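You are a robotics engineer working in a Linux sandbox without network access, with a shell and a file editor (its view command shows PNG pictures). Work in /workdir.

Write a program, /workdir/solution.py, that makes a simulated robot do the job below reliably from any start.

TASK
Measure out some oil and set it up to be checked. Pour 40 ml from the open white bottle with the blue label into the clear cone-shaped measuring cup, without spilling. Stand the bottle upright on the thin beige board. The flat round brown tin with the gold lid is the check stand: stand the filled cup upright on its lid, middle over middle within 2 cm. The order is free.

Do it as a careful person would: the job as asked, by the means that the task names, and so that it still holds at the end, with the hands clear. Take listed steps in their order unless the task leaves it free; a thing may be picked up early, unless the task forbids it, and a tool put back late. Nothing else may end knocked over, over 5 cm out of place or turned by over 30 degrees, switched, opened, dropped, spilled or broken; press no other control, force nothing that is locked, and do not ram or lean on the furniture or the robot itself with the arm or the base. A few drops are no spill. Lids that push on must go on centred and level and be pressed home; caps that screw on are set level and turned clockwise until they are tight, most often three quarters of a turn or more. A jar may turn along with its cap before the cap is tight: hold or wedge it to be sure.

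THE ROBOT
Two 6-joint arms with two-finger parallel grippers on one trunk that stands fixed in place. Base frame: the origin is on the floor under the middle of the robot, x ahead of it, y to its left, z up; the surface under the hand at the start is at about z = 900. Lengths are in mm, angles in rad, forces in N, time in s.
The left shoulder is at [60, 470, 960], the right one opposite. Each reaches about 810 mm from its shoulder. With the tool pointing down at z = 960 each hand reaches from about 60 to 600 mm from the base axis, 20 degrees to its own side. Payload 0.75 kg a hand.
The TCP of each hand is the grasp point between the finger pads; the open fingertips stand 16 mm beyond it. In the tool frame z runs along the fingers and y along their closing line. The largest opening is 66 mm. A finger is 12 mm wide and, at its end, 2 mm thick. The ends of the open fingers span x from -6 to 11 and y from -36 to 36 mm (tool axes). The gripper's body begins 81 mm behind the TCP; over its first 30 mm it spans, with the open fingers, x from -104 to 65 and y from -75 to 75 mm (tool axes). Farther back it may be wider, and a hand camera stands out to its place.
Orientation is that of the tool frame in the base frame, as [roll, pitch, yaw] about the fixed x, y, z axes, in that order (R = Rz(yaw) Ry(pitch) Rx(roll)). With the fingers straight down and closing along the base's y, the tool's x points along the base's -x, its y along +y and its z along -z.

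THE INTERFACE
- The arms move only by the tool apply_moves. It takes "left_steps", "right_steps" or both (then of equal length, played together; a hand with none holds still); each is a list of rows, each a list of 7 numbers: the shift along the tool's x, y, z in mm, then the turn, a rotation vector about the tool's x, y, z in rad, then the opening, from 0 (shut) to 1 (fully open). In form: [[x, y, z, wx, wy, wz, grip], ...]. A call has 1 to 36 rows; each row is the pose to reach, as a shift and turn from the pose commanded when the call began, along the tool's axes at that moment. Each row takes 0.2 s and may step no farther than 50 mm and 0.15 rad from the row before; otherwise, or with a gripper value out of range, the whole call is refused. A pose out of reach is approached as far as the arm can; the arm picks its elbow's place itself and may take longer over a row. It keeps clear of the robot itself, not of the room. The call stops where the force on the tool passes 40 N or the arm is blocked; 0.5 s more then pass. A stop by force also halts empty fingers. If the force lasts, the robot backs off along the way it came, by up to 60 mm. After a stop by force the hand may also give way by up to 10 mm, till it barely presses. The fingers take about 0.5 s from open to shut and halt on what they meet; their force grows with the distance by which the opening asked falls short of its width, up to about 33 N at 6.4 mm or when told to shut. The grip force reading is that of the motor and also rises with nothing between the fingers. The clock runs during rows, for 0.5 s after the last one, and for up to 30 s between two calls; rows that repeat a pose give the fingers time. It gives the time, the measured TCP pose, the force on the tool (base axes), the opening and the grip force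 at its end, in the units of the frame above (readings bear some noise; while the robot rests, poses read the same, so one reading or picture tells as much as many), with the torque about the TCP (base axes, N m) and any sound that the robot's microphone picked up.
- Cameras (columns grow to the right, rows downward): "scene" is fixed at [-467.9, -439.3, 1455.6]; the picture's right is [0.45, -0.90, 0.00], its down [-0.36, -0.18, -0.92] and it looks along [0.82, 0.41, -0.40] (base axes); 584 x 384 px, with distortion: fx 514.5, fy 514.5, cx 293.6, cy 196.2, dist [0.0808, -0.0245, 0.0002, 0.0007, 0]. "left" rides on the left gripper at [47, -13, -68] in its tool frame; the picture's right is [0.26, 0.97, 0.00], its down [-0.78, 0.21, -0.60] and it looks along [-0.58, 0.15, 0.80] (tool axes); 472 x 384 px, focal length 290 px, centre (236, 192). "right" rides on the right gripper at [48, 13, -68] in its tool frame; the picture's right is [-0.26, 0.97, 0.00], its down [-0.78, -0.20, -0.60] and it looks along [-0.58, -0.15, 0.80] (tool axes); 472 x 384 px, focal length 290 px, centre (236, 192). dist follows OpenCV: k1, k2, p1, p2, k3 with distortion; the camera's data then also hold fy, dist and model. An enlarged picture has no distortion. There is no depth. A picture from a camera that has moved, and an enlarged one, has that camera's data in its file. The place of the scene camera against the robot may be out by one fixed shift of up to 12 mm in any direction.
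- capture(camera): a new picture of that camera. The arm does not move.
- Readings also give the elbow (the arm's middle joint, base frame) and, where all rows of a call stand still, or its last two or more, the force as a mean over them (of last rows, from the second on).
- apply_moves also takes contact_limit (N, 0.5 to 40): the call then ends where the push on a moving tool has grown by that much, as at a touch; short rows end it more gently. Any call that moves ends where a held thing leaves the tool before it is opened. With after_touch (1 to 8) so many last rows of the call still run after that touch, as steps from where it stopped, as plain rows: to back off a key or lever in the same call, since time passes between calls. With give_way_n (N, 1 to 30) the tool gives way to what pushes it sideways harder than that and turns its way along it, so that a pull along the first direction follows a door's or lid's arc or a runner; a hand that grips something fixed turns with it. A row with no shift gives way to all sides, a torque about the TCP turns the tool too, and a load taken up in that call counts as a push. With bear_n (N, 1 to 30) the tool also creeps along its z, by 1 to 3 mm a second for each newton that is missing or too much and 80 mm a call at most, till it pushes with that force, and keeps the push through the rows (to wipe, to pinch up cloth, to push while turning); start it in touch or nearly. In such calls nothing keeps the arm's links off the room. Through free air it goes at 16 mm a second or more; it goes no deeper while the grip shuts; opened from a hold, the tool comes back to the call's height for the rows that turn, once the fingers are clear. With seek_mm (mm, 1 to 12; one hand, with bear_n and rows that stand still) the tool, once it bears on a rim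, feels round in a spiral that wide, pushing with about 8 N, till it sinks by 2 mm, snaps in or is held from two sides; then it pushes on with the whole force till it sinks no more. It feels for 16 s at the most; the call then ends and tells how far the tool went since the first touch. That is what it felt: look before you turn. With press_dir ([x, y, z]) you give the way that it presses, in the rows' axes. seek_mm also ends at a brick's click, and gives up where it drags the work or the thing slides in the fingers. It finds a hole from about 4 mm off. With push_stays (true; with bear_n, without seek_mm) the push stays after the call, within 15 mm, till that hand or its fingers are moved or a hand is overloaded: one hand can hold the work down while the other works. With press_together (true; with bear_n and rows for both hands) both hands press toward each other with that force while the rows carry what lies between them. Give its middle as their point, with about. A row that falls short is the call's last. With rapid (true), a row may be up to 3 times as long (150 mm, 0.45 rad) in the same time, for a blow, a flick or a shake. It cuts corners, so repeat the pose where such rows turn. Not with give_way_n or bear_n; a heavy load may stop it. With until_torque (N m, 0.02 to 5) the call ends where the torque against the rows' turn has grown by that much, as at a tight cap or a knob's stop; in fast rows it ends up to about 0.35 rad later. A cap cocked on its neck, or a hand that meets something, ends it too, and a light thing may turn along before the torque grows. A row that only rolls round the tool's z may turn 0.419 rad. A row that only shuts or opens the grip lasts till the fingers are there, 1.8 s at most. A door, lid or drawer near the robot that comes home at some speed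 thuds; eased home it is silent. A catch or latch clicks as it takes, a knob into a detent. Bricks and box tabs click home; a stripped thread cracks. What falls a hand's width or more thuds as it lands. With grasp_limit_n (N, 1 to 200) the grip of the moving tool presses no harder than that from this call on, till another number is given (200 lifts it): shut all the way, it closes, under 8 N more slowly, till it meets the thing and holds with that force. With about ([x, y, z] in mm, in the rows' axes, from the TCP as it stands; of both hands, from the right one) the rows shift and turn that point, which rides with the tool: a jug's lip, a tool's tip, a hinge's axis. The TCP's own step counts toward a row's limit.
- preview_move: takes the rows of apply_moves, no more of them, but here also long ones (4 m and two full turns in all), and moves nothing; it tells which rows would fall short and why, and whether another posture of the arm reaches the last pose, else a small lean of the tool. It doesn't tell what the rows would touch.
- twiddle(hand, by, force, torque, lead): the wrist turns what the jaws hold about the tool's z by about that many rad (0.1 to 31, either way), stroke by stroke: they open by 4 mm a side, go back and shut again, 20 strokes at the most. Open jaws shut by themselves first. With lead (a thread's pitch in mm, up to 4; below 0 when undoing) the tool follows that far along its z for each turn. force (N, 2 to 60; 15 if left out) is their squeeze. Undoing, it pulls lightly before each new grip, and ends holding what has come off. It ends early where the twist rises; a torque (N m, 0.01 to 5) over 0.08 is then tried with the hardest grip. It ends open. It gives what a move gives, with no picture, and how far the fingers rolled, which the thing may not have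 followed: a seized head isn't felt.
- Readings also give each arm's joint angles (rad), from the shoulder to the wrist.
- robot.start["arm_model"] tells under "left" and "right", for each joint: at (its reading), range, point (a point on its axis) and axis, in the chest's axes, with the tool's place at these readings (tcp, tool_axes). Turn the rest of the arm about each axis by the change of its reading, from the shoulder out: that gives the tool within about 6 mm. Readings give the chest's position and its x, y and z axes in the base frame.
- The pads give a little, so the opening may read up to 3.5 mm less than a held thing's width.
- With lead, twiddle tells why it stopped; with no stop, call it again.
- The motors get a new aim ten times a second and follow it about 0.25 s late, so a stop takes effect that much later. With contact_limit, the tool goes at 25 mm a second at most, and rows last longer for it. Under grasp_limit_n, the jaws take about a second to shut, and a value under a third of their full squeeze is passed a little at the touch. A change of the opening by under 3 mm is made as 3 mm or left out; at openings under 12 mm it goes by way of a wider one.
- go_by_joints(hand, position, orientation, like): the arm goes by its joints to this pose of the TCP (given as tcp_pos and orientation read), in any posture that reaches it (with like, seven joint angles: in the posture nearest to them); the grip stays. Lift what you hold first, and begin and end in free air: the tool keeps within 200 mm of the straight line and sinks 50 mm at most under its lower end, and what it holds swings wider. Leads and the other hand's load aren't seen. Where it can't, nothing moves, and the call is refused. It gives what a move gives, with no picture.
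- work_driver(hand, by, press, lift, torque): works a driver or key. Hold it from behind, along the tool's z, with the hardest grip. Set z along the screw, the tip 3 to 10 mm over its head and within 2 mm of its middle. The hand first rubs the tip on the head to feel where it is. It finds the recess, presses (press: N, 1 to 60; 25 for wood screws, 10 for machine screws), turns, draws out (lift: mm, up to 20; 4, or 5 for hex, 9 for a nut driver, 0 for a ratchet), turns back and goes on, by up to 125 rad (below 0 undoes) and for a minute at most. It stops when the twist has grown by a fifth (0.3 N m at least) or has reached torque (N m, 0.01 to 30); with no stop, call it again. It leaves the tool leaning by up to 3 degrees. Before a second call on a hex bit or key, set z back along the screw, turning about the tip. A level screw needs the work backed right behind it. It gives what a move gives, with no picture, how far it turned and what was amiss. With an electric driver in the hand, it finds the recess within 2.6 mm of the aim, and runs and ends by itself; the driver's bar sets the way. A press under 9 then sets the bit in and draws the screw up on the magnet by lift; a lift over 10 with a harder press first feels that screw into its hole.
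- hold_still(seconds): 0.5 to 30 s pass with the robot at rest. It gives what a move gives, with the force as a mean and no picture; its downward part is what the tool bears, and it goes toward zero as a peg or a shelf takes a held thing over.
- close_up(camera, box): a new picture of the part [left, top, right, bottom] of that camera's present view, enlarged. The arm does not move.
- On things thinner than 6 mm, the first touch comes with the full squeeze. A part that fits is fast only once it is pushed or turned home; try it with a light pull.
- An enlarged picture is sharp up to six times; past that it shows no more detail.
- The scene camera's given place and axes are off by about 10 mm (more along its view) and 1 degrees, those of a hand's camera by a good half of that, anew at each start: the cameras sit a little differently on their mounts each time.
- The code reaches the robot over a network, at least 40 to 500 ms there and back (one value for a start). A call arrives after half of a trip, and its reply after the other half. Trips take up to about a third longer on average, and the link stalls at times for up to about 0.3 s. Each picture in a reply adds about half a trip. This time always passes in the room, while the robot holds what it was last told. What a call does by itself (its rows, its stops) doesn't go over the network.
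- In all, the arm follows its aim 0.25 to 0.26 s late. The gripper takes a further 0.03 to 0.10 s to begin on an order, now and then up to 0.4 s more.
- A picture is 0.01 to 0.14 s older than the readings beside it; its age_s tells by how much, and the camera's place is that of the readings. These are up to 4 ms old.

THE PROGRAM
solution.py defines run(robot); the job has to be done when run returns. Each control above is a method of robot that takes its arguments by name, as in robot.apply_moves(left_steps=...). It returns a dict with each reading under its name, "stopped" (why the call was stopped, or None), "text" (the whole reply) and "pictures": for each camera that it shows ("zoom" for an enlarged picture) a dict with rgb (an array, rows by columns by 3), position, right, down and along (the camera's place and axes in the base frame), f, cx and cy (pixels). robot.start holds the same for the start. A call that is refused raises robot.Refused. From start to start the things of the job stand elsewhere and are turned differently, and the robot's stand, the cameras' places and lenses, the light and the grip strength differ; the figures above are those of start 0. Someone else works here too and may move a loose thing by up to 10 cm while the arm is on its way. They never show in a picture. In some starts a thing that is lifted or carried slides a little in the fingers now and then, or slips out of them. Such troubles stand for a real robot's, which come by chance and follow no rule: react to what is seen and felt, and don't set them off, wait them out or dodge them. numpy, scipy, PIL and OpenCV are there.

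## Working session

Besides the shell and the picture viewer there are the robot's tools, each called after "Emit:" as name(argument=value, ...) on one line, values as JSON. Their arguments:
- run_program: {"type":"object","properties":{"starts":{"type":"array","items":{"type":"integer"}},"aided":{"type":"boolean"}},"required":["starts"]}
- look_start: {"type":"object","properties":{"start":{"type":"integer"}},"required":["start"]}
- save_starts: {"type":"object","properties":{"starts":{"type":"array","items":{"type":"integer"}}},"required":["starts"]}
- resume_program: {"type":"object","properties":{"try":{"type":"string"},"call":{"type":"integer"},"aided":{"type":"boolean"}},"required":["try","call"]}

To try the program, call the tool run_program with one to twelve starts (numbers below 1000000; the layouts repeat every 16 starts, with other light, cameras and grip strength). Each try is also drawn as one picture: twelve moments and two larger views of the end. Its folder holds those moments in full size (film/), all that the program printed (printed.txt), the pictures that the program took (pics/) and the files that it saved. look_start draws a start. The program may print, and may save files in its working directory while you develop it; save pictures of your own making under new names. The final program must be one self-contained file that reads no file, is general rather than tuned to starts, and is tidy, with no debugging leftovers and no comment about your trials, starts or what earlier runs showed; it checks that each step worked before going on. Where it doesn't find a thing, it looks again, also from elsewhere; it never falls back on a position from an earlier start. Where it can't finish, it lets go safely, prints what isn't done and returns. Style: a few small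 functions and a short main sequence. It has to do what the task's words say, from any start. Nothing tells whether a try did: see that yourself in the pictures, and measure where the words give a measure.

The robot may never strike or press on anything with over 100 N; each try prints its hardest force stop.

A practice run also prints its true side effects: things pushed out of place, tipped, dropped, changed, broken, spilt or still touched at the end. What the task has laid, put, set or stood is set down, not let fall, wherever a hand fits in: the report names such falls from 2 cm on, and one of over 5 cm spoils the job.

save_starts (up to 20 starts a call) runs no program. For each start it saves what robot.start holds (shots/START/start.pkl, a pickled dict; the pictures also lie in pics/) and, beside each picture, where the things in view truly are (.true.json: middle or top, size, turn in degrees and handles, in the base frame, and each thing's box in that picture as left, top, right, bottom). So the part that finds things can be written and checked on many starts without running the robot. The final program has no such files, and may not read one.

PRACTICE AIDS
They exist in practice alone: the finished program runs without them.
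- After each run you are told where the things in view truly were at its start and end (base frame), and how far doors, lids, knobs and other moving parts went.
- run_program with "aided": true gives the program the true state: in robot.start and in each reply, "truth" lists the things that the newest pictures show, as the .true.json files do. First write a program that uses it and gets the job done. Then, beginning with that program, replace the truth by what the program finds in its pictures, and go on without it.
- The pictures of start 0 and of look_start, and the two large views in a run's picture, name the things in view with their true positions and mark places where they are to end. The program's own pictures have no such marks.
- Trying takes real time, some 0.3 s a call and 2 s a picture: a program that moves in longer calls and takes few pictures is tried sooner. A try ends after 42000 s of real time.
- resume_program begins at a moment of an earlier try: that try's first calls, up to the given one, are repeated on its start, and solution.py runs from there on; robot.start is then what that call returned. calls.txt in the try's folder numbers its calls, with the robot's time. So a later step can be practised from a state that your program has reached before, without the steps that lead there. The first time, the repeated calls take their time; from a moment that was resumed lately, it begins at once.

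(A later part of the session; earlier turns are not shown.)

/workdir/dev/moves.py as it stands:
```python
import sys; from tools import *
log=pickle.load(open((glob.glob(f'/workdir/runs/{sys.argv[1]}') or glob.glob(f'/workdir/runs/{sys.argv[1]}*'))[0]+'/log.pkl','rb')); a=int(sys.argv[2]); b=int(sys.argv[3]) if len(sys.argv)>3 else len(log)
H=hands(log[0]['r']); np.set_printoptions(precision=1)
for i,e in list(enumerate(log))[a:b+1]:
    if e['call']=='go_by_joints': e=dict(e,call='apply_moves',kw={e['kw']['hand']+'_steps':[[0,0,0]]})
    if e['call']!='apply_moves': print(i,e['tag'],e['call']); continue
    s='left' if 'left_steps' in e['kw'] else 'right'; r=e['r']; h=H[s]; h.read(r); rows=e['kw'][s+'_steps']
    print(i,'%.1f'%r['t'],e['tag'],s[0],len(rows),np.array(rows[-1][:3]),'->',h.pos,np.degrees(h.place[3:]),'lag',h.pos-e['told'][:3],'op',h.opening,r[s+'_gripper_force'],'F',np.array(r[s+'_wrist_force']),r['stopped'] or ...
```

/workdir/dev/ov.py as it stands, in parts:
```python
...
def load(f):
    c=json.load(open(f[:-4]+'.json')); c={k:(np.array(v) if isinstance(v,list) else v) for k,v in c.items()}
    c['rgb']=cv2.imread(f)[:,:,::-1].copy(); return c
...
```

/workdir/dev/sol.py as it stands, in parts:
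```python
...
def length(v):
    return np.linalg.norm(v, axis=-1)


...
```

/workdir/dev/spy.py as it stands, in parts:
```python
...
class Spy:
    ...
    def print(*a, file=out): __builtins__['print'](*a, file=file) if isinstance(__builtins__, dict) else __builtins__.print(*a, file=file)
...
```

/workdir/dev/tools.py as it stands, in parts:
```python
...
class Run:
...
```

```bash
cd /workdir/dev; cat t_spill.py spy.py; python3 moves.py 030_start67 214 224; ls ../runs | tail -20
```

```text
def stand_cup(left, right):
    """empty the cup"""
    take(left, CUP_GRASP)
    hand, robot = left, left.robot
    hand.load = None
    hand.go(hand.place + 150 * RISE, speed=15, within=20)
    hand.go(np.r_[330, 160, 1130, hand.place[3], 0], speed=15, within=20)
    hand.shift(np.r_[0, 0, 0, 0.15 - hand.told[3], 0], speed=15)
    hand.shift(np.r_[0, 0, 0, 0, 2.9], speed=15)
    hand.shift(np.r_[0, 0, 0, -0.5, 0], speed=15)
    robot.hold_still(seconds=30)


# ---- development only: record everything
import pickle as _pk, sys as _sys, traceback as _tb, time as _time
_NAMES = {'bottle': 'oil bottle', 'cup': 'measuring cup', 'neck': 'oil bottle', 'board': 'batch board', 'tin': 'wax tin'}
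def _stack():
    f, out = _sys._getframe(1), []
    while f:
        n = f.f_code.co_name
        if n == 'run': break
        if n not in ('f', 'w', 'play', 'shift', 'look', '_stack', '<genexpr>', 'resight', 'attempt', '__init__', 'guesses', 'read'): out.append(n)
        f = f.f_back
    return '/'.join(out[::-1])
class Spy:
    def __init__(s, robot):
        s.r, s.start, s.Refused, s.log = robot, robot.start, robot.Refused, []
        s.log.append(dict(call='start', tag='', kw={}, r=robot.start))
        s.truth = {t['name']: t for t in robot.start.get('truth', [])}
        s.t = 0
    def __getattr__(s, n):
        def f(**kw):
            r = getattr(s.r, n)(**kw)
            s.log.append(dict(call=n, tag=_stack(), kw=kw, r={k: v for k, v in r.items() if k != 'text' or r['stopped'] or n == 'go_by_joints' or 'out of reach' in v}))
            s.truth.update({t['name']: t for t in r.get('truth', [])}); s.t = r.get('t', s.t)
            return r
        return f
    def save(s):
        _pk.dump(s.log, open('log.pkl', 'wb'))
    def foot(s, n):
        t = s.truth.get(_NAMES[n])
        return np.array([*t['centre'][:2], t['foot_top_z'][0]]) if t else np.full(3, np.nan)
_job = run
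def run(robot):
    np.set_printoptions(precision=1, suppress=True, linewidth=170)
    spy = Spy(robot); G = globals()
    out = open('detail.txt', 'w')
    def print(*a, file=out): __builtins__['print'](*a, file=file) if isinstance(__builtins__, dict) else __builtins__.print(*a, file=file)
    G['print'] = lambda *a: (print(len(spy.log) - 1, *a), print(len(spy.log) - 1, *a, file=_sys.stdout))
    def wrap(name, show):
        g = G[name]
        def w(*a, **k):
            r = g(*a, **k); show(r, *a, **k); return r
        G[name] = w
    def note(shape, r):
        spy.log[-1].setdefault('fits', []).append((shape, tuple(r[0]), r[1]))
        print(f'{len(spy.log)-1:3d} {spy.t:6.1f}', spy.log[-1]['tag'], shape, f'{r[1]:.2f}', r[0].foot, 'err', r[0].foot - spy.foot(shape), f'tilt {np.degrees(np.arccos(min(r[0].axes[2, 2], 1))):.1f}')
    wrap('match', lambda r, view, shape, *a, **k: shape is NECK or note(shape.name, r))
    wrap('match_neck', lambda r, *a, **k: note('neck', r))
    wrap('match_cup', lambda r, *a, **k: note('cup', r))
    def oil(r, view, cup):
        spy.log[-1]['oil'] = (r, tuple(cup), tuple(cup))
        m = [e for e in spy.log if 'right_joint angles' in e['r']][-1]['r']
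        print(f'{len(spy.log)-1:3d} {spy.t:6.1f} oil {r:.1f}', cup.foot, 'q7 %.1f' % np.degrees(m['right_joint angles'][-1]))
    wrap('read_oil', oil)
    def om(r, watcher, shape, base, seat, gap=0):
        print(f'{len(spy.log)-1:3d} {spy.t:6.1f} MISS', shape.name, r[:2], 'true', (spy.foot(base.name) - spy.foot(shape.name))[:2], f'gap {gap:.0f}')
    wrap('off_middle', om)
    def oc(r, hand, view, cup, place, reach):
        spy.log[-1]['miss'] = r
        print(f'{len(spy.log)-1:3d} {spy.t:6.1f} COURSE', r[:3], 'roll %.1f' % np.degrees(hand.place[4]))
    wrap('off_course', oc)
    _arr = Hand.arrived
    def w(self, reply, place):
        try: return _arr(self, reply, place)
        finally:
            spy.log[-1]['told'] = self.told.copy()
            if 'out of reach' in reply['text']: G['print']('SHORT', spy.log[-1]['tag'], [l[:130] for l in reply['text'].splitlines() if 'out of reach' in l])
    Hand.arrived = w
    _view = Hand.view_of
    def w(self, picture):
        spy.log[-1]['skew'] = self.skew.copy(); return _view(self, picture)
    Hand.view_of = w
    try:
        _job(spy)
    except Exception:
        _tb.print_exc(file=_sys.stdout)
    finally:
        spy.save(); out.close()
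214 269.9 stand_bottle/stand/release r 1 [-11.7  -0.2  -2.7] -> [ 320.2 -323.5  996.2] [14.8 -1.1] lag [-2.2 -1.8 -9.7] op 65.9 0.1 F [  3.9   0.2 -12.3]  
215 272.5 stand_bottle/stand/release/go r 8 [ -1.3   0.1 -77.3] -> [ 256.9 -357.7 1023.2] [13.5 -1.1] lag [-0.2  0.8 -1.5] op 65.9 0.2 F [8.8 6.1 2.9]  
216 274.4 stand_bottle/stand/release/go r 5 [-123.5   -2.3  -28.6] -> [ 255.4 -357.  1146.6] [13.4 -0.9] lag [-1.7  1.5 -4.9] op 65.9 0.1 F [-4.4 -2.7 -9.8]  
217 stand_bottle/stand/off_middle close_up
218 277.8 stand_cup/take/find/go l 9 [183.4 164.7 -87.4] -> [ 310.6  196.3 1097.3] [66.1 -1. ] lag [  0.9  -6.8 -10.5] op 65.9 0.1 F [ 10.3 -11.7   5.4]  
219 stand_cup/take/find/sight close_up
220 280.6 stand_cup/take/go l 6 [ -8.1   0.4 143.4] -> [354.7 154.1 982. ] [54.7 -0.8] lag [-2.   0.4  0.6] op 65.9 0.0 F [ 1.8 -1.1  6.5]  
221 281.8 stand_cup/take/go l 1 [ 1.7 -1.1 13.8] -> [356.7 151.1 963. ] [56.4 -1. ] lag [-3.7  2.9 -6.2] op 65.9 0.0 F [-9.6 10.2 -3.1]  
222 stand_cup/take/sight close_up
223 284.0 stand_cup/take/go l 3 [-33.3  -2.9  29.8] -> [385.7 118.5 955.4] [56.  -0.6] lag [-3.2  4.4 -8.1] op 65.9 0.1 F [-10.2  11.4  -2.6]  
224 stand_cup/take/sight close_up
026_start12
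026_start14
026_start49
026_start50
026_start52
026_start53
027_start49
027_start50
027_start54
027_start55
027_start56
027_start57
028_start56
029_start56
030_start59
030_start60
030_start61
030_start63
030_start64
030_start67
```

```bash
cd /workdir/dev; cat jumps.py; python3 jumps.py 030 | cut -c1-220; ls ../runs/030_start67; cat ../runs/030_start67/printed.txt | cut -c1-200
```

```text
import sys; from tools import *
for d in sorted(sum([glob.glob(f'/workdir/runs/{a}*') for a in sys.argv[1:]],[])):
    n=d.split('/')[-1]
    try: log=pickle.load(open(d+'/log.pkl','rb'))
    except Exception: continue
    last={}; grip={'left':1,'right':1}; out=[]
    for i,e in enumerate(log):
        was=dict(grip)
        for h in grip:
            if h+'_steps' in e['kw']: grip[h]=e['kw'][h+'_steps'][-1][6]
        for k,h in ('oil bottle','right'),('measuring cup','left'):
            if not grip[h] or not was[h]: last.pop(k,None)
        for t in e['r'].get('truth',[]):
            k=t['name']
            if k not in('oil bottle','measuring cup','batch board','wax tin','lid','hinge tray','bored door panel'): continue
            c=np.array(t['centre'])
            if k in last and length(c-last[k][1])>4: out.append(f"{k} {last[k][0]}-{i} {e['tag'][-25:]} {c-last[k][1]}")
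            last[k]=i,c
    if out: print(n,*out[:6],sep='\n   ')
030_start64
   measuring cup 325-326 let_go/release/go [-42.  57.  24.]
   measuring cup 326-327 let_go/release/go [ -1.   3. 167.]
   measuring cup 327-328 let_go/rest/swing [-109.  459.    8.]
   measuring cup 333-334 stand_cup/take/find/go [  45. -384.  -95.]
   measuring cup 335-336 stand_cup/take/find/go [-24.  31.  58.]
   measuring cup 337-338 stand_cup/take/find/go [ 48. -83. -25.]
030_start67
   wax tin 219-220 stand_cup/take/go [ 4. -5.  0.]
   wax tin 220-221 stand_cup/take/go [ 32. -46.   0.]
calls.txt
detail.txt
film
film.png
log.pkl
pics
printed.txt
solution.py
171 The cup holds 40 ml.
217 The bottle stands on the board, 2 mm from its middle.
```

```bash
cd /workdir/dev; cat tools.py; cat show.py; cat det.sh
```

```text
import sys, pickle, json, glob, time, numpy as np, cv2
sys.path.insert(0,'/workdir/dev')
import sol
from sol import *
class Fake:
    def __init__(s, start): s.start=start
def start(s): return pickle.load(open(f'/workdir/shots/{s}/start.pkl','rb'))
def hands(st):
    H={}
    for h in ('left','right'):
        H[h]=Hand(Fake(st),h)
    return H
def canvas(pic, view=None, sc=1):
    im=pic['rgb'][:,:,::-1].copy()
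    if view is not None: im[~view.shown]=im[~view.shown]//2+np.uint8([60,0,0])
    return cv2.resize(im,None,fx=sc,fy=sc,interpolation=cv2.INTER_CUBIC) if sc!=1 else im
def draw(im, view, curves, col=(0,255,0), sc=1, normals=False):
    for c in curves:
        u=view.project(c)*sc-.5
        if np.abs(u).max()<5000: cv2.polylines(im,[np.int32(np.round(u*16))],False,col,1,cv2.LINE_AA,4)
    if normals:
        for m,n in zip(*view.trace(curves)): cv2.line(im,tuple(int(i) for i in m*sc),tuple(int(i) for i in m*sc+6*n),(0,0,255))
def text(im,t,y=14): cv2.putText(im,t,(4,y),0,0.45,(0,0,0),3); cv2.putText(im,t,(4,y),0,0.45,(0,255,255),1)
def sheet(ims, cols, f='/workdir/dev/v.png', sc=1):
    h=max(i.shape[0] for i in ims); w=max(i.shape[1] for i in ims); rows=(len(ims)+cols-1)//cols
    G=np.zeros((rows*h,cols*w,3),np.uint8)
    for k,i in enumerate(ims): G[k//cols*h:k//cols*h+i.shape[0],k%cols*w:k%cols*w+i.shape[1]]=i
    cv2.imwrite(f,G if sc==1 else cv2.resize(G,None,fx=sc,fy=sc,interpolation=cv2.INTER_AREA))
np.set_printoptions(precision=2,suppress=True,linewidth=170)
NAMES=dict(bottle='oil bottle',cup='measuring cup',board='batch board',tin='wax tin')
def records(run):
    """yield (tag, side, picture, hand, truth) for each picture of a spied run"""
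    log=pickle.load(open(run+'/log.pkl','rb')); st=log[0]['r']; H=hands(st)
    T={t['name']:t for t in st.get('truth',[])}
    for i,e in enumerate(log[1:]):
        T={**T,**{t['name']:t for t in e['r'].get('truth',[])}}
        if e['call']=='apply_moves':
            for h in H:
                if h+'_steps' in e['kw']: H[h].grip=e['kw'][h+'_steps'][-1][6]
        if e['call'] in ('capture','close_up') and e['kw']['camera']!='scene':
            side=e['kw']['camera']; pic=list(e['r']['pictures'].values())[0]
            yield e['tag'],side,pic,H[side],T
def foot(T,n):
    t=T[NAMES.get(n,n)]; return np.array([*t['centre'][:2],t['foot_top_z'][0]])
SH={'bottle':BOTTLE,'tin':TIN,'board':BOARD,'cup':OIL,'neck':NECK}
class Run:
    def __init__(s,name):
        s.dir=(glob.glob(f'/workdir/runs/{name}') or glob.glob(f'/workdir/runs/{name}*'))[0]; s.log=pickle.load(open(s.dir+'/log.pkl','rb')); s.H=hands(s.log[0]['r'])
    def at(s,i):
        """picture, view, truth of call i"""
        T={}
        for e in s.log[:i+1]:
            T.update({t['name']:t for t in e['r'].get('truth',[])})
            if e['call']=='apply_moves':
                for h in s.H:
                    if h+'_steps' in e['kw']: s.H[h].grip=e['kw'][h+'_steps'][-1][6]
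                    s.H[h].read(e['r'])
        e=s.log[i]; pic=list(e['r']['pictures'].values())[0]; s.hand=s.H[e['kw']['camera']]
        s.hand.skew=e.get('skew',np.eye(3))
        return pic,s.hand.view_of(pic),T
    def show(s,i,sc=1,plain=False):
        pic,v,T=s.at(i); im=canvas(pic,None,sc); e=s.log[i]
        for name,pose,share in ([] if plain else e.get('fits',[])):
            pose=Pose(*pose)
            if name=='cup' and ('observe' in e['tag'] or 'pour' in e['tag']):
                draw(im,v,[pose.foot+arc(cup_radius(z),z,0,2*np.pi,40)@pose.axes.T for z in (0,75)],sc=sc)
            elif name in SH: draw(im,v,drawn(v,SH[name].outline,pose),sc=sc)
            text(im,f'{name} {share:.2f}',30)
        if 'oil' in e and e['oil'][0] and not plain:
            draw(im,v,drawn(v,oil_outline,Pose(*e['oil'][1]),np.interp(e['oil'][0],25*np.arange(8),np.r_[OIL_FLOOR,TICKS])),sc=sc); text(im,'%.1f ml'%e['oil'][0],30)
        text(im,f"{i} {e['tag'][-40:]}")
        return im
import sys; from tools import *
# show.py cols scale RUN:i,j,k ...
ims=[]
for a in sys.argv[3:]:
    n,ii=a.split(':'); R=Run(n); ims+=[R.show(int(i.rstrip('p')),plain=i.endswith('p')) for i in ii.split(',')]
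sheet(ims,int(sys.argv[1]),sc=float(sys.argv[2]))
#!/bin/bash
# det.sh RUN from to
awk -v a=$2 -v b=$3 '$1>=a && $1<=b && !/ oil 0.0 /' /workdir/runs/$1/detail.txt | sed -E 's/measure_out\//M\//; s/stand_bottle\//B\//; s/stand_cup\//C\//; s/\/sight//; s/ +/ /g; s/^ ?([0-9]+) [0-9.]+ /\1 /; s/\[ /[/g'
```

```bash
cd /workdir/dev; python3 - <<'E'
from tools import *
R=Run('030_start67')
for i in range(0,len(R.log)):
    for t in R.log[i]['r'].get('truth',[]):
        if t['name']=='wax tin' and (i in (0,) or 216<i<232): print(i,R.log[i]['r'].get('t'),t['centre'],t.get('foot_top_z'))
for i in (218,220,221,223):
    r=R.log[i]['r']; print(i,r['left_elbow'],r['right_tcp_pos'],r['right_elbow'],r['left_joint angles'], list(r['pictures']))
E
sed -n 215,226p ../runs/030_start67/calls.txt | cut -c1-150; python3 show.py 3 0.8 030_start67:219p,222p,224p
```

```text
0 0.0 [306.0, 75.0, 914.0] [900.0, 928.0]
217 None [306.0, 75.0, 914.0] [900.0, 928.0]
218 277.8 [306.0, 75.0, 914.0] [900.0, 928.0]
219 None [306.0, 75.0, 914.0] [900.0, 928.0]
220 280.6 [310.0, 70.0, 914.0] [900.0, 928.0]
221 281.8 [342.0, 24.0, 914.0] [900.0, 928.0]
222 None [342.0, 24.0, 914.0] [900.0, 928.0]
223 284.0 [342.0, 24.0, 914.0] [900.0, 928.0]
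224 None [342.0, 24.0, 914.0] [900.0, 928.0]
225 286.0 [342.0, 24.0, 914.0] [900.0, 928.0]
226 287.1 [342.0, 24.0, 914.0] [900.0, 928.0]
227 288.2 [342.0, 24.0, 914.0] [900.0, 928.0]
228 None [342.0, 24.0, 914.0] [900.0, 928.0]
229 290.3 [342.0, 24.0, 914.0] [900.0, 928.0]
230 None [342.0, 24.0, 914.0] [900.0, 928.0]
231 292.6 [342.0, 24.0, 914.0] [900.0, 928.0]
218 [54.1, 477.1, 1265.8] [255.5, -357.3, 1148.3] [-159.0, -610.1, 1122.0] [0.831, -0.227, 0.0, 1.749, 0.0, 1.203, 0.017] []
220 [87.9, 439.9, 1263.0] [255.6, -357.5, 1148.6] [-159.0, -610.1, 1122.0] [0.82, -0.061, 0.0, 2.037, -0.005, 0.552, 0.017] []
221 [98.2, 429.0, 1261.2] [255.7, -357.5, 1148.8] [-159.0, -610.1, 1122.0] [0.822, -0.014, 0.0, 2.039, -0.005, 0.532, 0.021] []
223 [125.9, 399.0, 1250.0] [255.7, -357.5, 1149.1] [-159.0, -610.1, 1122.0] [0.824, 0.126, 0.0, 1.89, -0.002, 0.532, 0.01] []
215 272.5 s apply_moves
216 274.4 s apply_moves
217 274.8 s close_up
218 277.8 s apply_moves
219 278.2 s close_up
220 280.6 s apply_moves
221 281.8 s apply_moves
222 282.2 s close_up
223 284.0 s apply_moves
224 284.4 s close_up
225 286.0 s apply_moves
226 287.1 s apply_moves
```

View /workdir/dev/v.png

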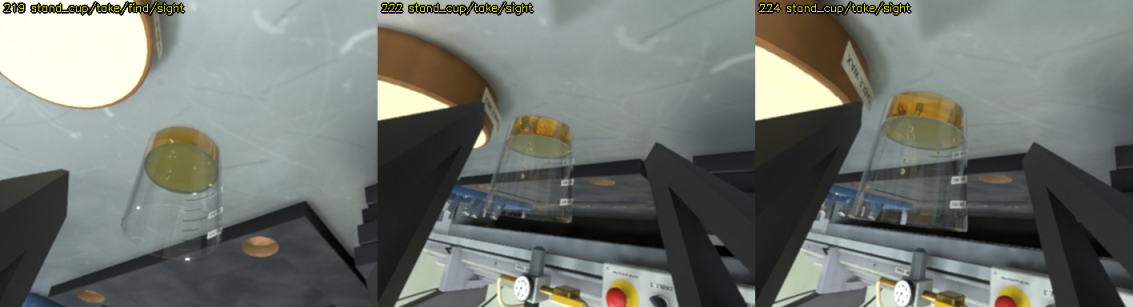

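View /workdir/runs/030_start67/film.png

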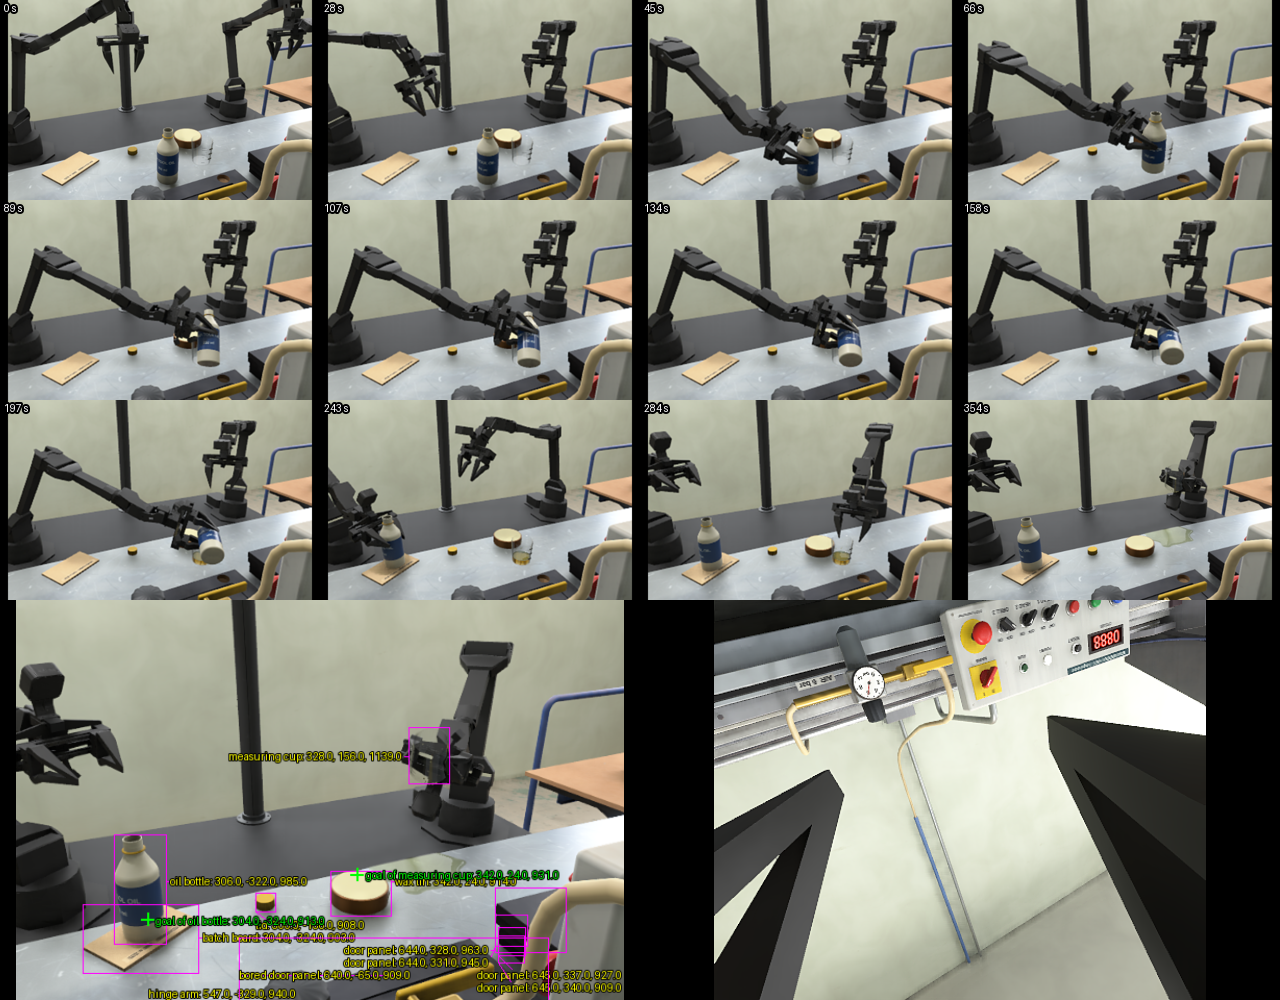

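```bash
cd /workdir/dev; python3 jumps.py 016 017 019 020 021 022 024 025 026 027 | cut -c1-120 | head -70
```

```text
016_start0
   oil bottle 196-197 d_bottle/stand/release/go [-6. -3.  0.]
017_start1
   oil bottle 28-29 measure_out/take/go [0. 5. 1.]
   oil bottle 29-30 measure_out/take/go [ 3.  3. -1.]
017_start2
   measuring cup 307-308 stand_cup/take/go [4. 2. 0.]
   measuring cup 360-361 tand_cup/stand/release/go [-4.  2.  0.]
   wax tin 360-361 tand_cup/stand/release/go [-4.  1.  0.]
   measuring cup 383-384 stand_cup/take/go [ 3. -3.  0.]
   measuring cup 385-386 stand_cup/take/go [ 18. -11.   0.]
019_start1
   oil bottle 27-28 measure_out/take/go [5. 3. 0.]
   measuring cup 42-43 measure_out/pour/go [-4.  9.  0.]
020_start13
   oil bottle 25-26 measure_out/take/go [8. 2. 0.]
021_start0
   measuring cup 298-299 stand_cup/take/go [ 16. -16.   0.]
   wax tin 298-299 stand_cup/take/go [ 22. -16.   0.]
   measuring cup 305-306 let_go/release/go [-4.  4.  0.]
   wax tin 305-306 let_go/release/go [-7.  5.  0.]
022_start10
   oil bottle 150-151 measure_out/find/go [-5. 12.  2.]
   oil bottle 154-155 let_go/go [  4. -11.  -2.]
024_start12
   oil bottle 156-157 let_go/release/go [ 20. -54. -44.]
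024_start14
   hinge tray 186-187 and_bottle/stand/carry/go [ -5. -18.   0.]
025_start12
   oil bottle 76-77 measure_out/take/go [8. 2. 0.]
   measuring cup 178-179 measure_out/pour [-3.  4. -3.]
   wax tin 445-446 stand_cup/stand/go [-6.  9.  0.]
   measuring cup 470-471 tand_cup/stand/release/go [-16.  27.   0.]
   wax tin 470-471 tand_cup/stand/release/go [-15.  28.   0.]
025_start49
   oil bottle 27-28 measure_out/take/go [5. 2. 0.]
025_start50
   oil bottle 361-362 stand_bottle/take/go [3. 3. 0.]
025_start58
   oil bottle 288-289 d_bottle/stand/release/go [-10.  -3.   0.]
026_start12
   measuring cup 254-255 tand_cup/stand/release/go [-5.  7.  0.]
   wax tin 254-255 tand_cup/stand/release/go [-5.  8.  0.]
026_start49
   oil bottle 215-216 stand_bottle/take/go [10.  4.  0.]
   oil bottle 217-218 stand_bottle/take/go [14.  8.  2.]
   oil bottle 220-221 stand_bottle/take/go [25. 15. -3.]
   oil bottle 222-223 stand_bottle/take/go [  9.  61. -39.]
   measuring cup 223-224 stand_bottle/take/squeeze [-4.  3.  0.]
```

```bash
cd /workdir/dev; cat ../runs/030_start59/printed.txt | cut -c1-200; N=$(grep -m1 Trouble ../runs/030_start59/printed.txt | cut -d' ' -f1); python3 moves.py 030_start59 $((N-8)) $((N+22)) | cut -c1-190; ./det.sh 030_start59 $N $((N+130)) | grep -v COURSE | cut -c1-110 | head -60
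```

```text
179 Trouble: the right arm stopped in row 4 (right hand): the force on the tool passed its limit at 40 N (the readings are from after the stop); the commanded pose is now the measured one.
306 Trouble: the cup is not to be seen.
414 Trouble: the cup is not to be seen.
496 The cup holds 41 ml.
559 The bottle stands on the board, 7 mm from its middle.
171 157.1 measure_out/pour/top_up r 9 [0. 0. 0.] -> [ 614.9   52.1 1025. ] [ 14.5 -81.5] lag [  1.3   1.6 -32.5] op 56.4 25.6 F [ 3.3  4.7 -2.3]  
172 measure_out/pour/top_up hold_still
173 measure_out/pour/top_up close_up
174 162.1 measure_out/pour/top_up/steer r 1 [1.3 3.6 1.8] -> [ 614.9   52.4 1026.3] [ 14.2 -81.3] lag [  0.1   1.8 -27.2] op 56.4 25.3 F [1.4 2.  1. ]  
175 164.6 measure_out/pour/top_up r 9 [0. 0. 0.] -> [ 614.9   52.6 1027.1] [ 14.  -81.4] lag [  0.1   2.  -26.4] op 56.4 25.2 F [-8.5 -8.4 -2.4]  
176 measure_out/pour/top_up hold_still
177 measure_out/pour/top_up close_up
178 171.3 measure_out/pour r 10 [ -5.1 -33.9  -7. ] -> [ 615.8   52.6 1054.8] [ 14.5 -40.3] lag [  1.    2.  -33.7] op 56.4 25.5 F [-15.5 -14.   -8.3]  
179 172.7 measure_out/pour/go r 12 [ 44.7 -44.  -40.8] -> [ 619.6   42.1 1043.2] [ 15.3 -33.1] lag [0. 0. 0.] op 56.4 25.6 F [-24.  -21.4  -5.3] stopped in row 4 (right hand): the force on t
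180 173.5 let_go/release/squeeze l 1 [0. 0. 0.] -> [ 396.1  205.3 1088. ] [65.2 -0.2] lag [-1.2 -0.7 -7.8] op 66.0 0.1 F [-1.5  0.7  0.6]  
181 174.4 let_go/release l 1 [ -5.2  -0.  -10.8] -> [ 395.1  206.4 1096.6] [65.4 -0.2] lag [ -2.2   0.4 -11.2] op 66.0 0.1 F [-5.9  4.4 -8.1]  
182 176.7 let_go/release/go l 8 [ 59.3   0.4 -49.7] -> [ 340.2  249.6 1116.7] [65.3 -0.2] lag [ 1.8 -2.8 -9.9] op 66.0 0.0 F [10.4 -8.2  5.5]  
183 177.7 let_go/release/go l 2 [-14.6  -0.  -29.9] -> [ 336.4  253.4 1150.8] [65.1 -0.1] lag [-2.   1.  -9.1] op 66.0 0.1 F [ -6.2   2.2 -10.7]  
184 179.3 let_go/rest/swing l 1 [0 0 0] -> [ 314.7  469.3 1175.3] [69.4  0.1] lag [ 4.7 -0.8 -4.7] op 66.0 0.3 F [ 9.5 -1.5  7. ]  
185 182.1 let_go/carry/go r 10 [  27.7   18.  -135.5] -> [ 517.8  -48.6 1027.5] [14.8  7.3] lag [  1.    3.4 -19.6] op 56.4 24.9 F [14.7 14.9 -4.6]  
186 183.6 let_go/carry/go r 4 [-10.6  54.8  -9.8] -> [ 478.9  -14.4 1047.3] [13.   7.7] lag [  1.8   2.3 -19.4] op 56.4 25.4 F [ 9.5  8.6 -7.7]  
187 184.5 let_go/lower r 1 [ 3.9 -0.6  0.8] -> [ 478.8  -14.6 1047.2] [12.9  7.7] lag [  1.7   2.1 -15.5] op 56.4 26.0 F [14.2 13.  -2.1]  
188 185.4 let_go/lower r 1 [ 3.9 -0.6  0.8] -> [ 478.4  -14.6 1047.9] [12.5  7.7] lag [  1.3   2.1 -10.8] op 56.4 25.5 F [11.3  9.7 -0.7]  
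189 186.3 let_go/lower r 1 [ 3.9 -0.6  0.8] -> [ 478.1  -14.7 1048.4] [12.   7.6] lag [ 1.   2.  -6.3] op 56.4 25.6 F [6.5 8.1 2.2]  
190 187.2 let_go/lower r 1 [ 3.9 -0.6  0.8] -> [ 477.6  -15.5 1047.4] [11.6  7.6] lag [ 0.5  1.2 -3.3] op 56.4 24.6 F [5.5 6.3 2.2]  
191 188.1 let_go/lower r 1 [ 3.9 -0.6  0.8] -> [ 477.   -16.2 1045.9] [11.4  7.6] lag [-0.1  0.5 -0.8] op 56.4 25.4 F [4.3 5.8 3.8]  
192 189.1 let_go/lower r 1 [ 3.9 -0.6  0.8] -> [ 476.6  -16.6 1045.4] [11.1  7.6] lag [-0.5  0.1  2.7] op 56.4 25.3 F [2.7 3.2 4.8]  
193 190.0 let_go/lower r 1 [ 3.9 -0.6  0.8] -> [ 475.7  -17.1 1043.3] [10.8  7.6] lag [-1.4 -0.4  4.6] op 56.4 25.5 F [1.3 2.9 5.8]  
194 190.9 let_go/lower r 1 [ 3.9 -0.6  0.8] -> [ 475.6  -17.3 1040.1] [10.8  7.7] lag [-1.5 -0.6  5.4] op 56.4 25.2 F [2.7 1.2 6.2]  
195 191.8 let_go/lower r 1 [ 3.9 -0.6  0.8] -> [ 475.6  -15.9 1036. ] [10.8  7.7] lag [-1.5  0.8  5.3] op 56.4 25.3 F [2.1 0.3 5.5]  
196 192.7 let_go/lower r 1 [ 3.9 -0.6  0.8] -> [ 475.7  -15.9 1032.4] [10.8  7.6] lag [-1.4  0.8  5.7] op 56.4 25.6 F [1.4 1.2 4.9]  
197 193.6 let_go/lower r 1 [ 3.9 -0.6  0.8] -> [ 476.2  -15.4 1028.4] [10.9  7.6] lag [-0.9  1.3  5.7] op 56.4 25.8 F [1.3 0.1 5.9]  
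198 194.4 let_go/lower r 1 [ 3.9 -0.6  0.8] -> [ 476.2  -14.7 1024.6] [10.9  7.6] lag [-0.9  2.   5.9] op 56.4 25.3 F [-0.4  1.2  4.3]  
199 195.3 let_go/lower r 1 [ 3.9 -0.6  0.8] -> [ 476.4  -14.6 1020.7] [10.8  7.6] lag [-0.7  2.1  6. ] op 56.4 25.1 F [0.3 2.7 5.8]  
200 196.2 let_go/lower r 1 [ 3.9 -0.6  0.8] -> [ 476.1  -14.4 1016.2] [10.8  7.6] lag [-1.   2.3  5.5] op 56.4 25.3 F [1.3 3.2 5.4]  
201 197.0 let_go/lower r 1 [ 3.9 -0.6  0.8] -> [ 476.4  -14.5 1012. ] [10.8  7.6] lag [-0.7  2.2  5.3] op 56.4 25.1 F [1.7 3.7 5. ]  
179 Trouble: the right arm stopped in row 4 (right hand): the force on the tool passed its limit at 40 N (the 
220 M/find board 1.00 [377.6 -231.1 900.3] err [7.6 -6.1 0.3] tilt 4.0
222 M/find cup 0.58 [519.2 107.8 902.6] err [-0.8 11.8 2.6] tilt 1.7
224 M/find cup 0.55 [564.8 73. 885.4] err [44.8 -23. -14.6] tilt 3.4
226 M/find cup 0.67 [524.8 107.6 902.6] err [4.8 11.6 2.6] tilt 3.8
228 M/take/find bottle 0.93 [464.6 -0.3 895.7] err [2.6 -10.3 -4.3] tilt 1.5
230 M/take bottle 0.98 [482. -23.4 900.2] err [20. -33.4 0.2] tilt 3.5
232 M/take bottle 1.00 [487.6 -18.5 903.3] err [25.6 -28.5 3.3] tilt 0.3
235 M/take bottle 0.96 [484.8 -13.5 902.5] err [22.8 -23.5 2.5] tilt 0.7
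237 M/take bottle 0.94 [483.2 -12.6 901.6] err [21.2 -22.6 1.6] tilt 0.4
239 M/take bottle 0.92 [481.5 -10.6 901.3] err [19.5 -20.6 1.3] tilt 0.4
244 M/take/check_hold bottle 0.79 [478.5 -6.3 939.9] err [15.5 -15.3 1.9] tilt 1.8
246 M/pour/find cup 0.60 [523.1 93.9 905.5] err [3.1 -2.1 5.5] tilt 0.9
247 M/pour cup 0.71 [518. 96.8 906.3] err [-2. 0.8 6.3] tilt 0.6
248 oil 41.3 [516.1 97.3 904.8] q7 6.8
254 M/pour/find cup 0.52 [517.1 95.6 903.3] err [-2.9 -0.4 3.3] tilt 0.3
256 M/pour/find cup 0.52 [569.4 234.6 904.3] err [49.4 138.6 4.3] tilt 0.9
258 M/pour/find cup 0.49 [564.6 238.7 896. ] err [44.6 142.7 -4. ] tilt 1.1
260 M/pour/find cup 0.47 [585.1 325.5 885.4] err [65.1 229.5 -14.6] tilt 0.8
262 M/pour/find cup 0.46 [565. 346.6 900.1] err [45. 250.6 0.1] tilt 0.8
264 M/pour/find cup 0.50 [527.7 92.6 896.8] err [7.7 -3.4 -3.2] tilt 1.9
266 M/pour/find cup 0.57 [540. 71.8 896.6] err [20. -24.2 -3.4] tilt 0.8
268 M/pour/find cup 0.52 [591. 340.2 897.9] err [71. 244.2 -2.1] tilt 2.3
270 M/pour/find cup 0.43 [580.1 338.9 889.7] err [60.1 242.9 -10.3] tilt 0.8
272 M/pour/find cup 0.47 [505.8 236.5 907.4] err [-14.2 140.5 7.4] tilt 2.3
274 M/pour/find cup 0.51 [559.7 243. 899.4] err [39.7 147. -0.6] tilt 0.2
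276 M/pour/find cup 0.43 [566.9 474. 894.7] err [46.9 378. -5.3] tilt 1.7
278 M/pour/find cup 0.49 [510.8 36.9 902.8] err [-9.2 -59.1 2.8] tilt 1.9
280 M/pour/find cup 0.39 [482.3 35.2 900.5] err [-37.7 -60.8 0.5] tilt 1.3
282 M/pour/find cup 0.55 [572.7 -243.4 896.9] err [52.7 -339.4 -3.1] tilt 1.5
284 M/pour/find cup 0.46 [548.1 -226.6 904.4] err [28.1 -322.6 4.4] tilt 1.1
286 M/pour/find cup 0.49 [571. -245.1 895.1] err [51. -341.1 -4.9] tilt 2.0
288 M/pour/find cup 0.45 [549.6 -245. 902.6] err [29.6 -341. 2.6] tilt 3.3
290 M/pour/find cup 0.49 [234. 437. 902.2] err [-286. 341. 2.2] tilt 4.8
292 M/pour/find cup 0.42 [228.2 445.8 901.4] err [-291.8 349.8 1.4] tilt 5.5
294 M/pour/find cup 0.36 [172.4 205.7 905.9] err [-347.6 109.7 5.9] tilt 1.2
296 M/pour/find cup 0.42 [214.6 86.5 900. ] err [-305.4 -9.5 -0. ] tilt 1.3
298 M/pour/find cup 0.47 [564.6 -253.3 898.3] err [44.6 -349.3 -1.7] tilt 3.2
300 M/pour/find cup 0.45 [560.8 -237.9 896.6] err [40.8 -333.9 -3.4] tilt 1.6
302 M/pour/find cup 0.42 [520. -396.6 896.4] err [-0. -492.6 -3.6] tilt 1.5
304 M/pour/find cup 0.35 [359.7 -177.1 898.7] err [-160.3 -273.1 -1.3] tilt 1.2
306 M/pour/find cup 0.40 [163.7 -460.7 895. ] err [-356.3 -556.7 -5. ] tilt 3.4
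306 Trouble: the cup is not to be seen.
```

```bash
cd /workdir/dev; python3 - <<'E'
from tools import *
rows=[]
for d in sorted(sum([glob.glob(f'/workdir/runs/{a}*') for a in ('022','024','025','026','027','030')],[])):
    try: log=pickle.load(open(d+'/log.pkl','rb'))
    except Exception: continue
    best={}
    for i,e in enumerate(log):
        r=e['r']
        for h,s in (('left',470),('right',-470)):
            if h+'_steps' in e['kw'] and h+'_wrist_force' in r:
                f=length(np.array(r[h+'_wrist_force'])); rad=length(np.array(r[h+'_tcp_pos'][:2])-[60,s])
                if f>best.get(h,(0,))[0]: best[h]=(f,i,rad,e['tag'][-28:])
        if r.get('stopped'): print('STOP',d[-11:],i,e['tag'],r['stopped'][:70])
    rows+=[(b[0],d[-11:],h,*b[1:]) for h,b in best.items()]
for r in sorted(rows)[::-1][:16]: print('%.0f %s %s %d r=%.0f %s'%r)
E
```

```text
STOP 022_start10 69 measure_out/take/go stopped in row 3 (right hand): the held thing left the tool; the comma
STOP 022_start10 151 measure_out/find/go stopped in row 6 (right hand): the arm was blocked (hand on something 
STOP 024_start26 40 measure_out/pour/carry/go stopped in row 2 (right hand): the held thing left the tool; the comma
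STOP 030_start59 179 measure_out/pour/go stopped in row 4 (right hand): the force on the tool passed its limit 
40 030_start59 right 127 r=763 asure_out/pour/trickle/steer
38 030_start64 left 309 r=660 let_go/lower
37 027_start55 left 235 r=674 stand_cup/stand/carry/go
35 030_start59 left 581 r=600 stand_cup/go
34 026_start49 right 255 r=529 stand_bottle/take/find/go
33 030_start63 left 215 r=578 stand_cup/go
32 026_start53 left 261 r=685 stand_cup/stand/carry/go
31 024_start12 right 384 r=535 measure_out/take/find/go
30 022_start11 right 169 r=726 measure_out/pour/go
30 027_start57 right 59 r=518 measure_out/find/go
29 027_start57 left 242 r=525 stand_bottle/stand/watch/go
28 030_start61 left 205 r=577 stand_cup/go
28 030_start67 left 238 r=555 stand_cup/go
27 027_start55 right 294 r=538 stand_cup/stand/watch/go
26 /022_start0 left 207 r=656 stand_cup/take/go
26 024_start15 left 168 r=549 stand_bottle/stand/go
```

```bash
cd /workdir/dev; python3 moves.py 030_start59 28 150 | grep -v close_up | grep -v hold_still | sed -E 's/measure_out\///; s/ +/ /g; s/op [0-9.]+ [0-9.]+//' | awk 'NR<22 || NR%4==0' | cut -c1-150; ./det.sh 030_start59 28 50 | cut -c1-120; python3 show.py 3 0.8 030_start59:45,100,173
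```

```text
28 33.2 take/go r 4 [ 1.6 1.2 19.3] -> [477.3 -12.4 984.5] [13.1 7.9] lag [-1.6 -0.7 -8.5]  F [-11.4 -10.7 1.5] 
29 34.1 take/go r 1 [-1.3 -1.5 -0.7] -> [477.8 -13.3 982. ] [13.8 8. ] lag [ -2. -0.1 -12.2]  F [-6.5 -6.4 -1. ] 
30 35.7 take/squeeze r 1 [0. 0. 0.] -> [478.1 -13.3 982.1] [13.8 7.7] lag [ -1.7 -0.1 -12.1]  F [-6.4 -4.8 1.4] 
31 37.2 take/go r 4 [-38.7 5.3 -8.5] -> [478.5 -12.9 995.2] [16.1 7.8] lag [ -1.3 0.3 -39. ]  F [ 0. -0.1 -12.3] 
32 38.4 take/go r 3 [-25.9 3.6 -6.3] -> [ 480.1 -12.9 1021.5] [14. 7.6] lag [ 0.7 0.7 -39.6]  F [ -0.4 -0.2 -11.4] 
33 take/check_hold capture
34 40.4 pour/find/go l 2 [-26.1 5.4 14.9] -> [ 395.1 201.8 1086.4] [65.1 -0.3] lag [-5.2 -0.5 -5.9]  F [-10.1 7.2 -8.3] 
38 43.7 pour/carry/go r 2 [-24.5 3.3 -4.3] -> [ 481.1 -12.4 1045.3] [14. 7.7] lag [ 1.7 1.2 -40.8]  F [ 0.8 -1.7 -11.9] 
39 45.7 pour/carry/go r 7 [-13.2 -94.5 -7.6] -> [ 545.4 -81.3 1054. ] [12.7 7.7] lag [ 0.8 2.3 -33.9]  F [ 6.1 4.1 -4.8] 
40 47.9 pour/carry/go r 7 [ -9.1 -0.3 100.2] -> [ 622.1 -22.1 1063.7] [10.9 7.7] lag [ -1.9 0.1 -17.3]  F [-19.4 -16.9 -3.9] 
41 49.0 pour/carry/go r 2 [15.7 -2.1 6.1] -> [ 625.9 -20. 1047.8] [13.1 7.7] lag [ -0.8 0. -16.6]  F [-19.8 -17.4 -4.7] 
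42 49.9 pour/find/go l 1 [ 2.7 1.1 -5.2] -> [ 396.8 204.1 1086.7] [65.5 -0.3] lag [-0.5 -1.9 -9.1]  F [ 0.5 -1.6 -2.2] 
46 52.8 pour/carry/go r 1 [-0.3 -2.5 -0. ] -> [ 626.8 -20.5 1047.7] [13.4 8. ] lag [ -1.4 1.5 -16.7]  F [-20.8 -17. -4.2] 
47 53.6 pour/carry/go r 1 [ 0.2 -1.6 1. ] -> [ 628. -21.2 1048.3] [13.2 7.5] lag [ -1.9 1.4 -15.5]  F [-11.3 -7.3 1. ] 
48 pour/check_hold capture
49 57.3 pour/go r 10 [ 1.5 -0.4 0.3] -> [ 630.5 -23.7 1046.2] [ 13.1 -33.7] lag [ 0.4 -0.9 -16.1]  F [ -7.4 -11.2 2.3] 
51 61.0 pour/go r 5 [-13.4 31.7 27.1] -> [ 629.8 17.3 1032.8] [ 13. -40.8] lag [ 0.7 -2. -17.6]  F [-21.6 -22.1 -3.5] 
53 63.0 pour/go r 4 [-14. 30.7 12.3] -> [ 615.2 48.3 1019.1] [ 13.5 -40. ] lag [ -0.5 -2.3 -19.7]  F [-22. -22.6 -2.7] 
55 64.3 pour/trickle/steer r 1 [0. 0. 0.] -> [ 615.6 49.7 1021. ] [ 13.4 -41.1] lag [ -0.1 -0.9 -17.8]  F [-23.8 -22.1 -4.1] 
57 65.6 pour/trickle/steer r 1 [0. 0. 0.] -> [ 615. 50.7 1020.8] [ 13.5 -41.9] lag [ -0.7 0.1 -18. ]  F [-8.3 -8. -1. ] 
59 67.0 pour/trickle/steer r 1 [0. 0. 0.] -> [ 615.9 49.9 1021. ] [ 13.3 -43.1] lag [ 0.2 -0.7 -17.8]  F [-11.3 -13. -1.8] 
65 70.9 pour/trickle/steer r 1 [0. 0. 0.] -> [ 616.4 49.6 1020.7] [ 13.4 -46.1] lag [ 0.7 -1. -18.1]  F [-11.6 -13.8 -1.8] 
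73 76.0 pour/trickle/steer r 1 [0. 0. 0.] -> [ 615.3 50.9 1019.8] [ 13.5 -49.8] lag [ -0.4 0.3 -19. ]  F [-1.6 0.4 2. ] 
81 81.2 pour/trickle/steer r 1 [0. 0. 0.] -> [ 615.8 51.1 1019.6] [ 13.3 -53.9] lag [ 0.1 0.5 -19.2]  F [-11.5 -8.9 -1.2] 
89 86.8 pour/trickle/steer r 1 [0. 0. 0.] -> [ 616.3 51.1 1019.7] [ 13.4 -57.9] lag [ 0.6 0.5 -19.1]  F [-2.4 -3.5 2.1] 
97 92.1 pour/trickle/steer r 1 [0. 0. 0.] -> [ 616. 51.2 1016.8] [ 13.6 -61.9] lag [ 0.3 0.6 -22. ]  F [-7.6 -7.5 -1.9] 
105 97.6 pour/trickle/steer r 1 [ 4. -2. 1.3] -> [ 618.2 49.4 1018. ] [ 13.4 -66. ] lag [ -1.5 1.2 -20.7]  F [-23.4 -22.2 -3. ] 
113 103.2 pour/trickle/steer r 1 [ 4.7 -0. 1.7] -> [ 624.5 45.2 1016.2] [ 13.5 -70.2] lag [ -3. 1. -19.]  F [-23.4 -22.7 -2.5] 
121 108.8 pour/trickle/steer r 1 [-3.6 -0. -2.2] -> [ 622.8 50.1 1012.1] [ 13.9 -74.1] lag [ 3.1 -0.8 -26.4]  F [ 1.4 -1.3 -2.7] 
129 113.9 pour/trickle/steer r 1 [-1.1 -3.6 -1.8] -> [ 615. 52.8 1002.1] [ 15.6 -78.2] lag [ 3. 2.4 -52.1]  F [18.6 19. -6.6] 
137 119.3 pour/trickle/steer r 1 [-0.5 -3.1 -0.6] -> [ 616.5 51.1 1013.9] [ 16.1 -81.8] lag [ 3.6 1.8 -55.5]  F [13.8 12.3 -7.2] 
145 124.7 pour/trickle/steer r 1 [0. 0. 0.] -> [ 616.6 51.2 1020.4] [ 15.8 -86.3] lag [ 3.7 1.9 -49. ]  F [-4. -5.5 -7.2] 
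33 M/take/check_hold bottle 0.77 [481.2 -11.3 942.8] err [17.2 -15.3 2.8] tilt 2.1
35 M/pour/find cup 0.79 [521.3 103.3 898.9] err [1.3 7.3 -1.1] tilt 0.0
36 M/pour cup 0.87 [518.8 105.3 901.1] err [-1.2 9.3 1.1] tilt 0.4
43 M/pour/find cup 0.79 [520.8 102.5 896.6] err [0.8 6.5 -3.4] tilt 0.3
44 M/pour cup 0.91 [520.7 103.4 898.2] err [0.7 7.4 -1.8] tilt 0.5
48 M/pour/check_hold bottle 0.65 [630. -19.2 969. ] err [13. -14.2 4. ] tilt 2.9
50 M/pour neck 0.78 [650.6 -35.9 976.2] err [31.6 -28.9 17.2] tilt 38.2
50 COURSE [25.3 -13.3 8.1] roll -41.4
```

```bash
cd /workdir/dev; for s in 60 61 63 67; do grep ' oil ' ../runs/030_start$s/detail.txt | tail -4 | cut -c1-70; echo; done; cat oils.py
```

```text
159  124.8 oil 34.1 [428.1  75.  901.4] q7 -80.0
163  131.8 oil 37.5 [428.1  75.  901.4] q7 -79.1
167  138.8 oil 38.4 [428.1  75.  901.4] q7 -79.5
171  145.8 oil 40.1 [428.1  75.  901.4] q7 -78.3

150  126.5 oil 24.8 [296.5 -44.  885.1] q7 -85.3
152  127.8 oil 28.6 [296.5 -44.  885.1] q7 -86.2
155  132.7 oil 36.2 [296.5 -44.  885.1] q7 -80.7
159  140.1 oil 39.5 [296.5 -44.  885.1] q7 -80.2

152  142.4 oil 33.9 [437.9  28.7 893.4] q7 -81.3
156  150.1 oil 35.1 [437.9  28.7 893.4] q7 -80.7
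160  157.7 oil 37.8 [437.9  28.7 893.4] q7 -80.2
164  165.3 oil 39.0 [437.9  28.7 893.4] q7 -80.2

158  180.9 oil 30.3 [425.5  77.2 896.9] q7 -93.0
161  186.6 oil 37.5 [425.5  77.2 896.9] q7 -88.3
165  195.2 oil 38.7 [425.5  77.2 896.9] q7 -89.1
169  203.8 oil 40.0 [425.5  77.2 896.9] q7 -88.1

import sys; from tools import *
# oils.py cols RUN:i,j  (re-evaluated; i+'p' plain)
ims=[]; LAST=[None]; _fe=sol.fit_edges
def FE(view,ch,outline,*a):
    r=_fe(view,ch,outline,*a); LAST[0]=(sys._getframe(1).f_locals['cup'],r[0],OIL.middle); return r
for a in sys.argv[2:]:
    n,ii=a.split(':'); R=Run(n)
    for i in ii.split(','):
        plain=i.endswith('p'); i=int(i.rstrip('p')); pic,v,T=R.at(i); cup=Pose(*R.log[i]['oil'][2]); sol.fit_edges=FE; vol=read_oil(v,cup); p=LAST[0] and nudged(*LAST[0])
        im=canvas(pic,None,2)
        if vol and not plain: draw(im,v,[*drawn(v,oil_outline,p,L:=np.interp(vol,25*np.arange(8),np.r_[OIL_FLOOR,TICKS])),p.foot+arc(oil_radius(L),L,0,6.3,40)@p.axes.T],sc=2)
        u=np.int32(v.project(cup.foot+22*UP)*2); im=cv2.copyMakeBorder(im,200,200,200,200,0)[u[1]+50:u[1]+300,u[0]+75:u[0]+325].copy(); text(im,f'{i} {vol:.1f}'); ims.append(im)
sheet(ims,int(sys.argv[1]))
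```

```bash
cd /workdir/dev; python3 oils.py 4 030_start60:171,171p 030_start61:159,159p 030_start63:164,164p 030_start67:169,169p
```

```text
Traceback (most recent call last):
  File "/workdir/dev/oils.py", line 7, in <module>
    n,ii=a.split(':'); R=Run(n)
                         ~~~^^^
  File "/workdir/dev/tools.py", line 48, in __init__
    s.dir=(glob.glob(f'/workdir/runs/{name}') or glob.glob(f'/workdir/runs/{name}*'))[0]; s.log=pickle.load(open(s.dir+'/log.pkl','rb')); s.H=hands(s.log[0]['r'])
                                                                                                                                              ~~~~~^^^^^^^^^^^^^^^
  File "/workdir/dev/tools.py", line 11, in hands
    H[h]=Hand(Fake(st),h)
         ~~~~^^^^^^^^^^^^
  File "/workdir/dev/sol.py", line 432, in __init__
    self.calibrate(self.whole)
    ~~~~~~~~~~~~~~^^^^^^^^^^^^
  File "/workdir/dev/sol.py", line 570, in calibrate
    x, _ = fit_edges(view, [view.light] * 6,
           ~~~~~~~~~^^^^^^^^^^^^^^^^^^^^^^^^
  File "/workdir/dev/oils.py", line 5, in FE
    r=_fe(view,ch,outline,*a); LAST[0]=(sys._getframe(1).f_locals['cup'],r[0],OIL.middle); return r
                                        ~~~~~~~~~~~~~~~~~~~~~~~~~^^^^^^^
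KeyError: "local variable ''cup'' is not defined"
```

View /workdir/dev/v.png

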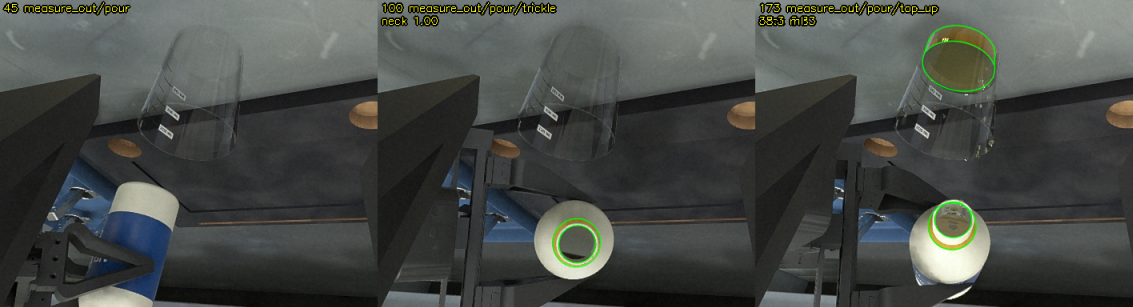

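```bash
cd /workdir/dev; sed -i 's/n,ii=a.split(.:.); R=Run(n)/n,ii=a.split(":"); sol.fit_edges=_fe; R=Run(n)/' oils.py; python3 oils.py 4 030_start60:171,171p 030_start61:159,159p 030_start63:164,164p 030_start67:169,169p
```

```text
(no output)
```

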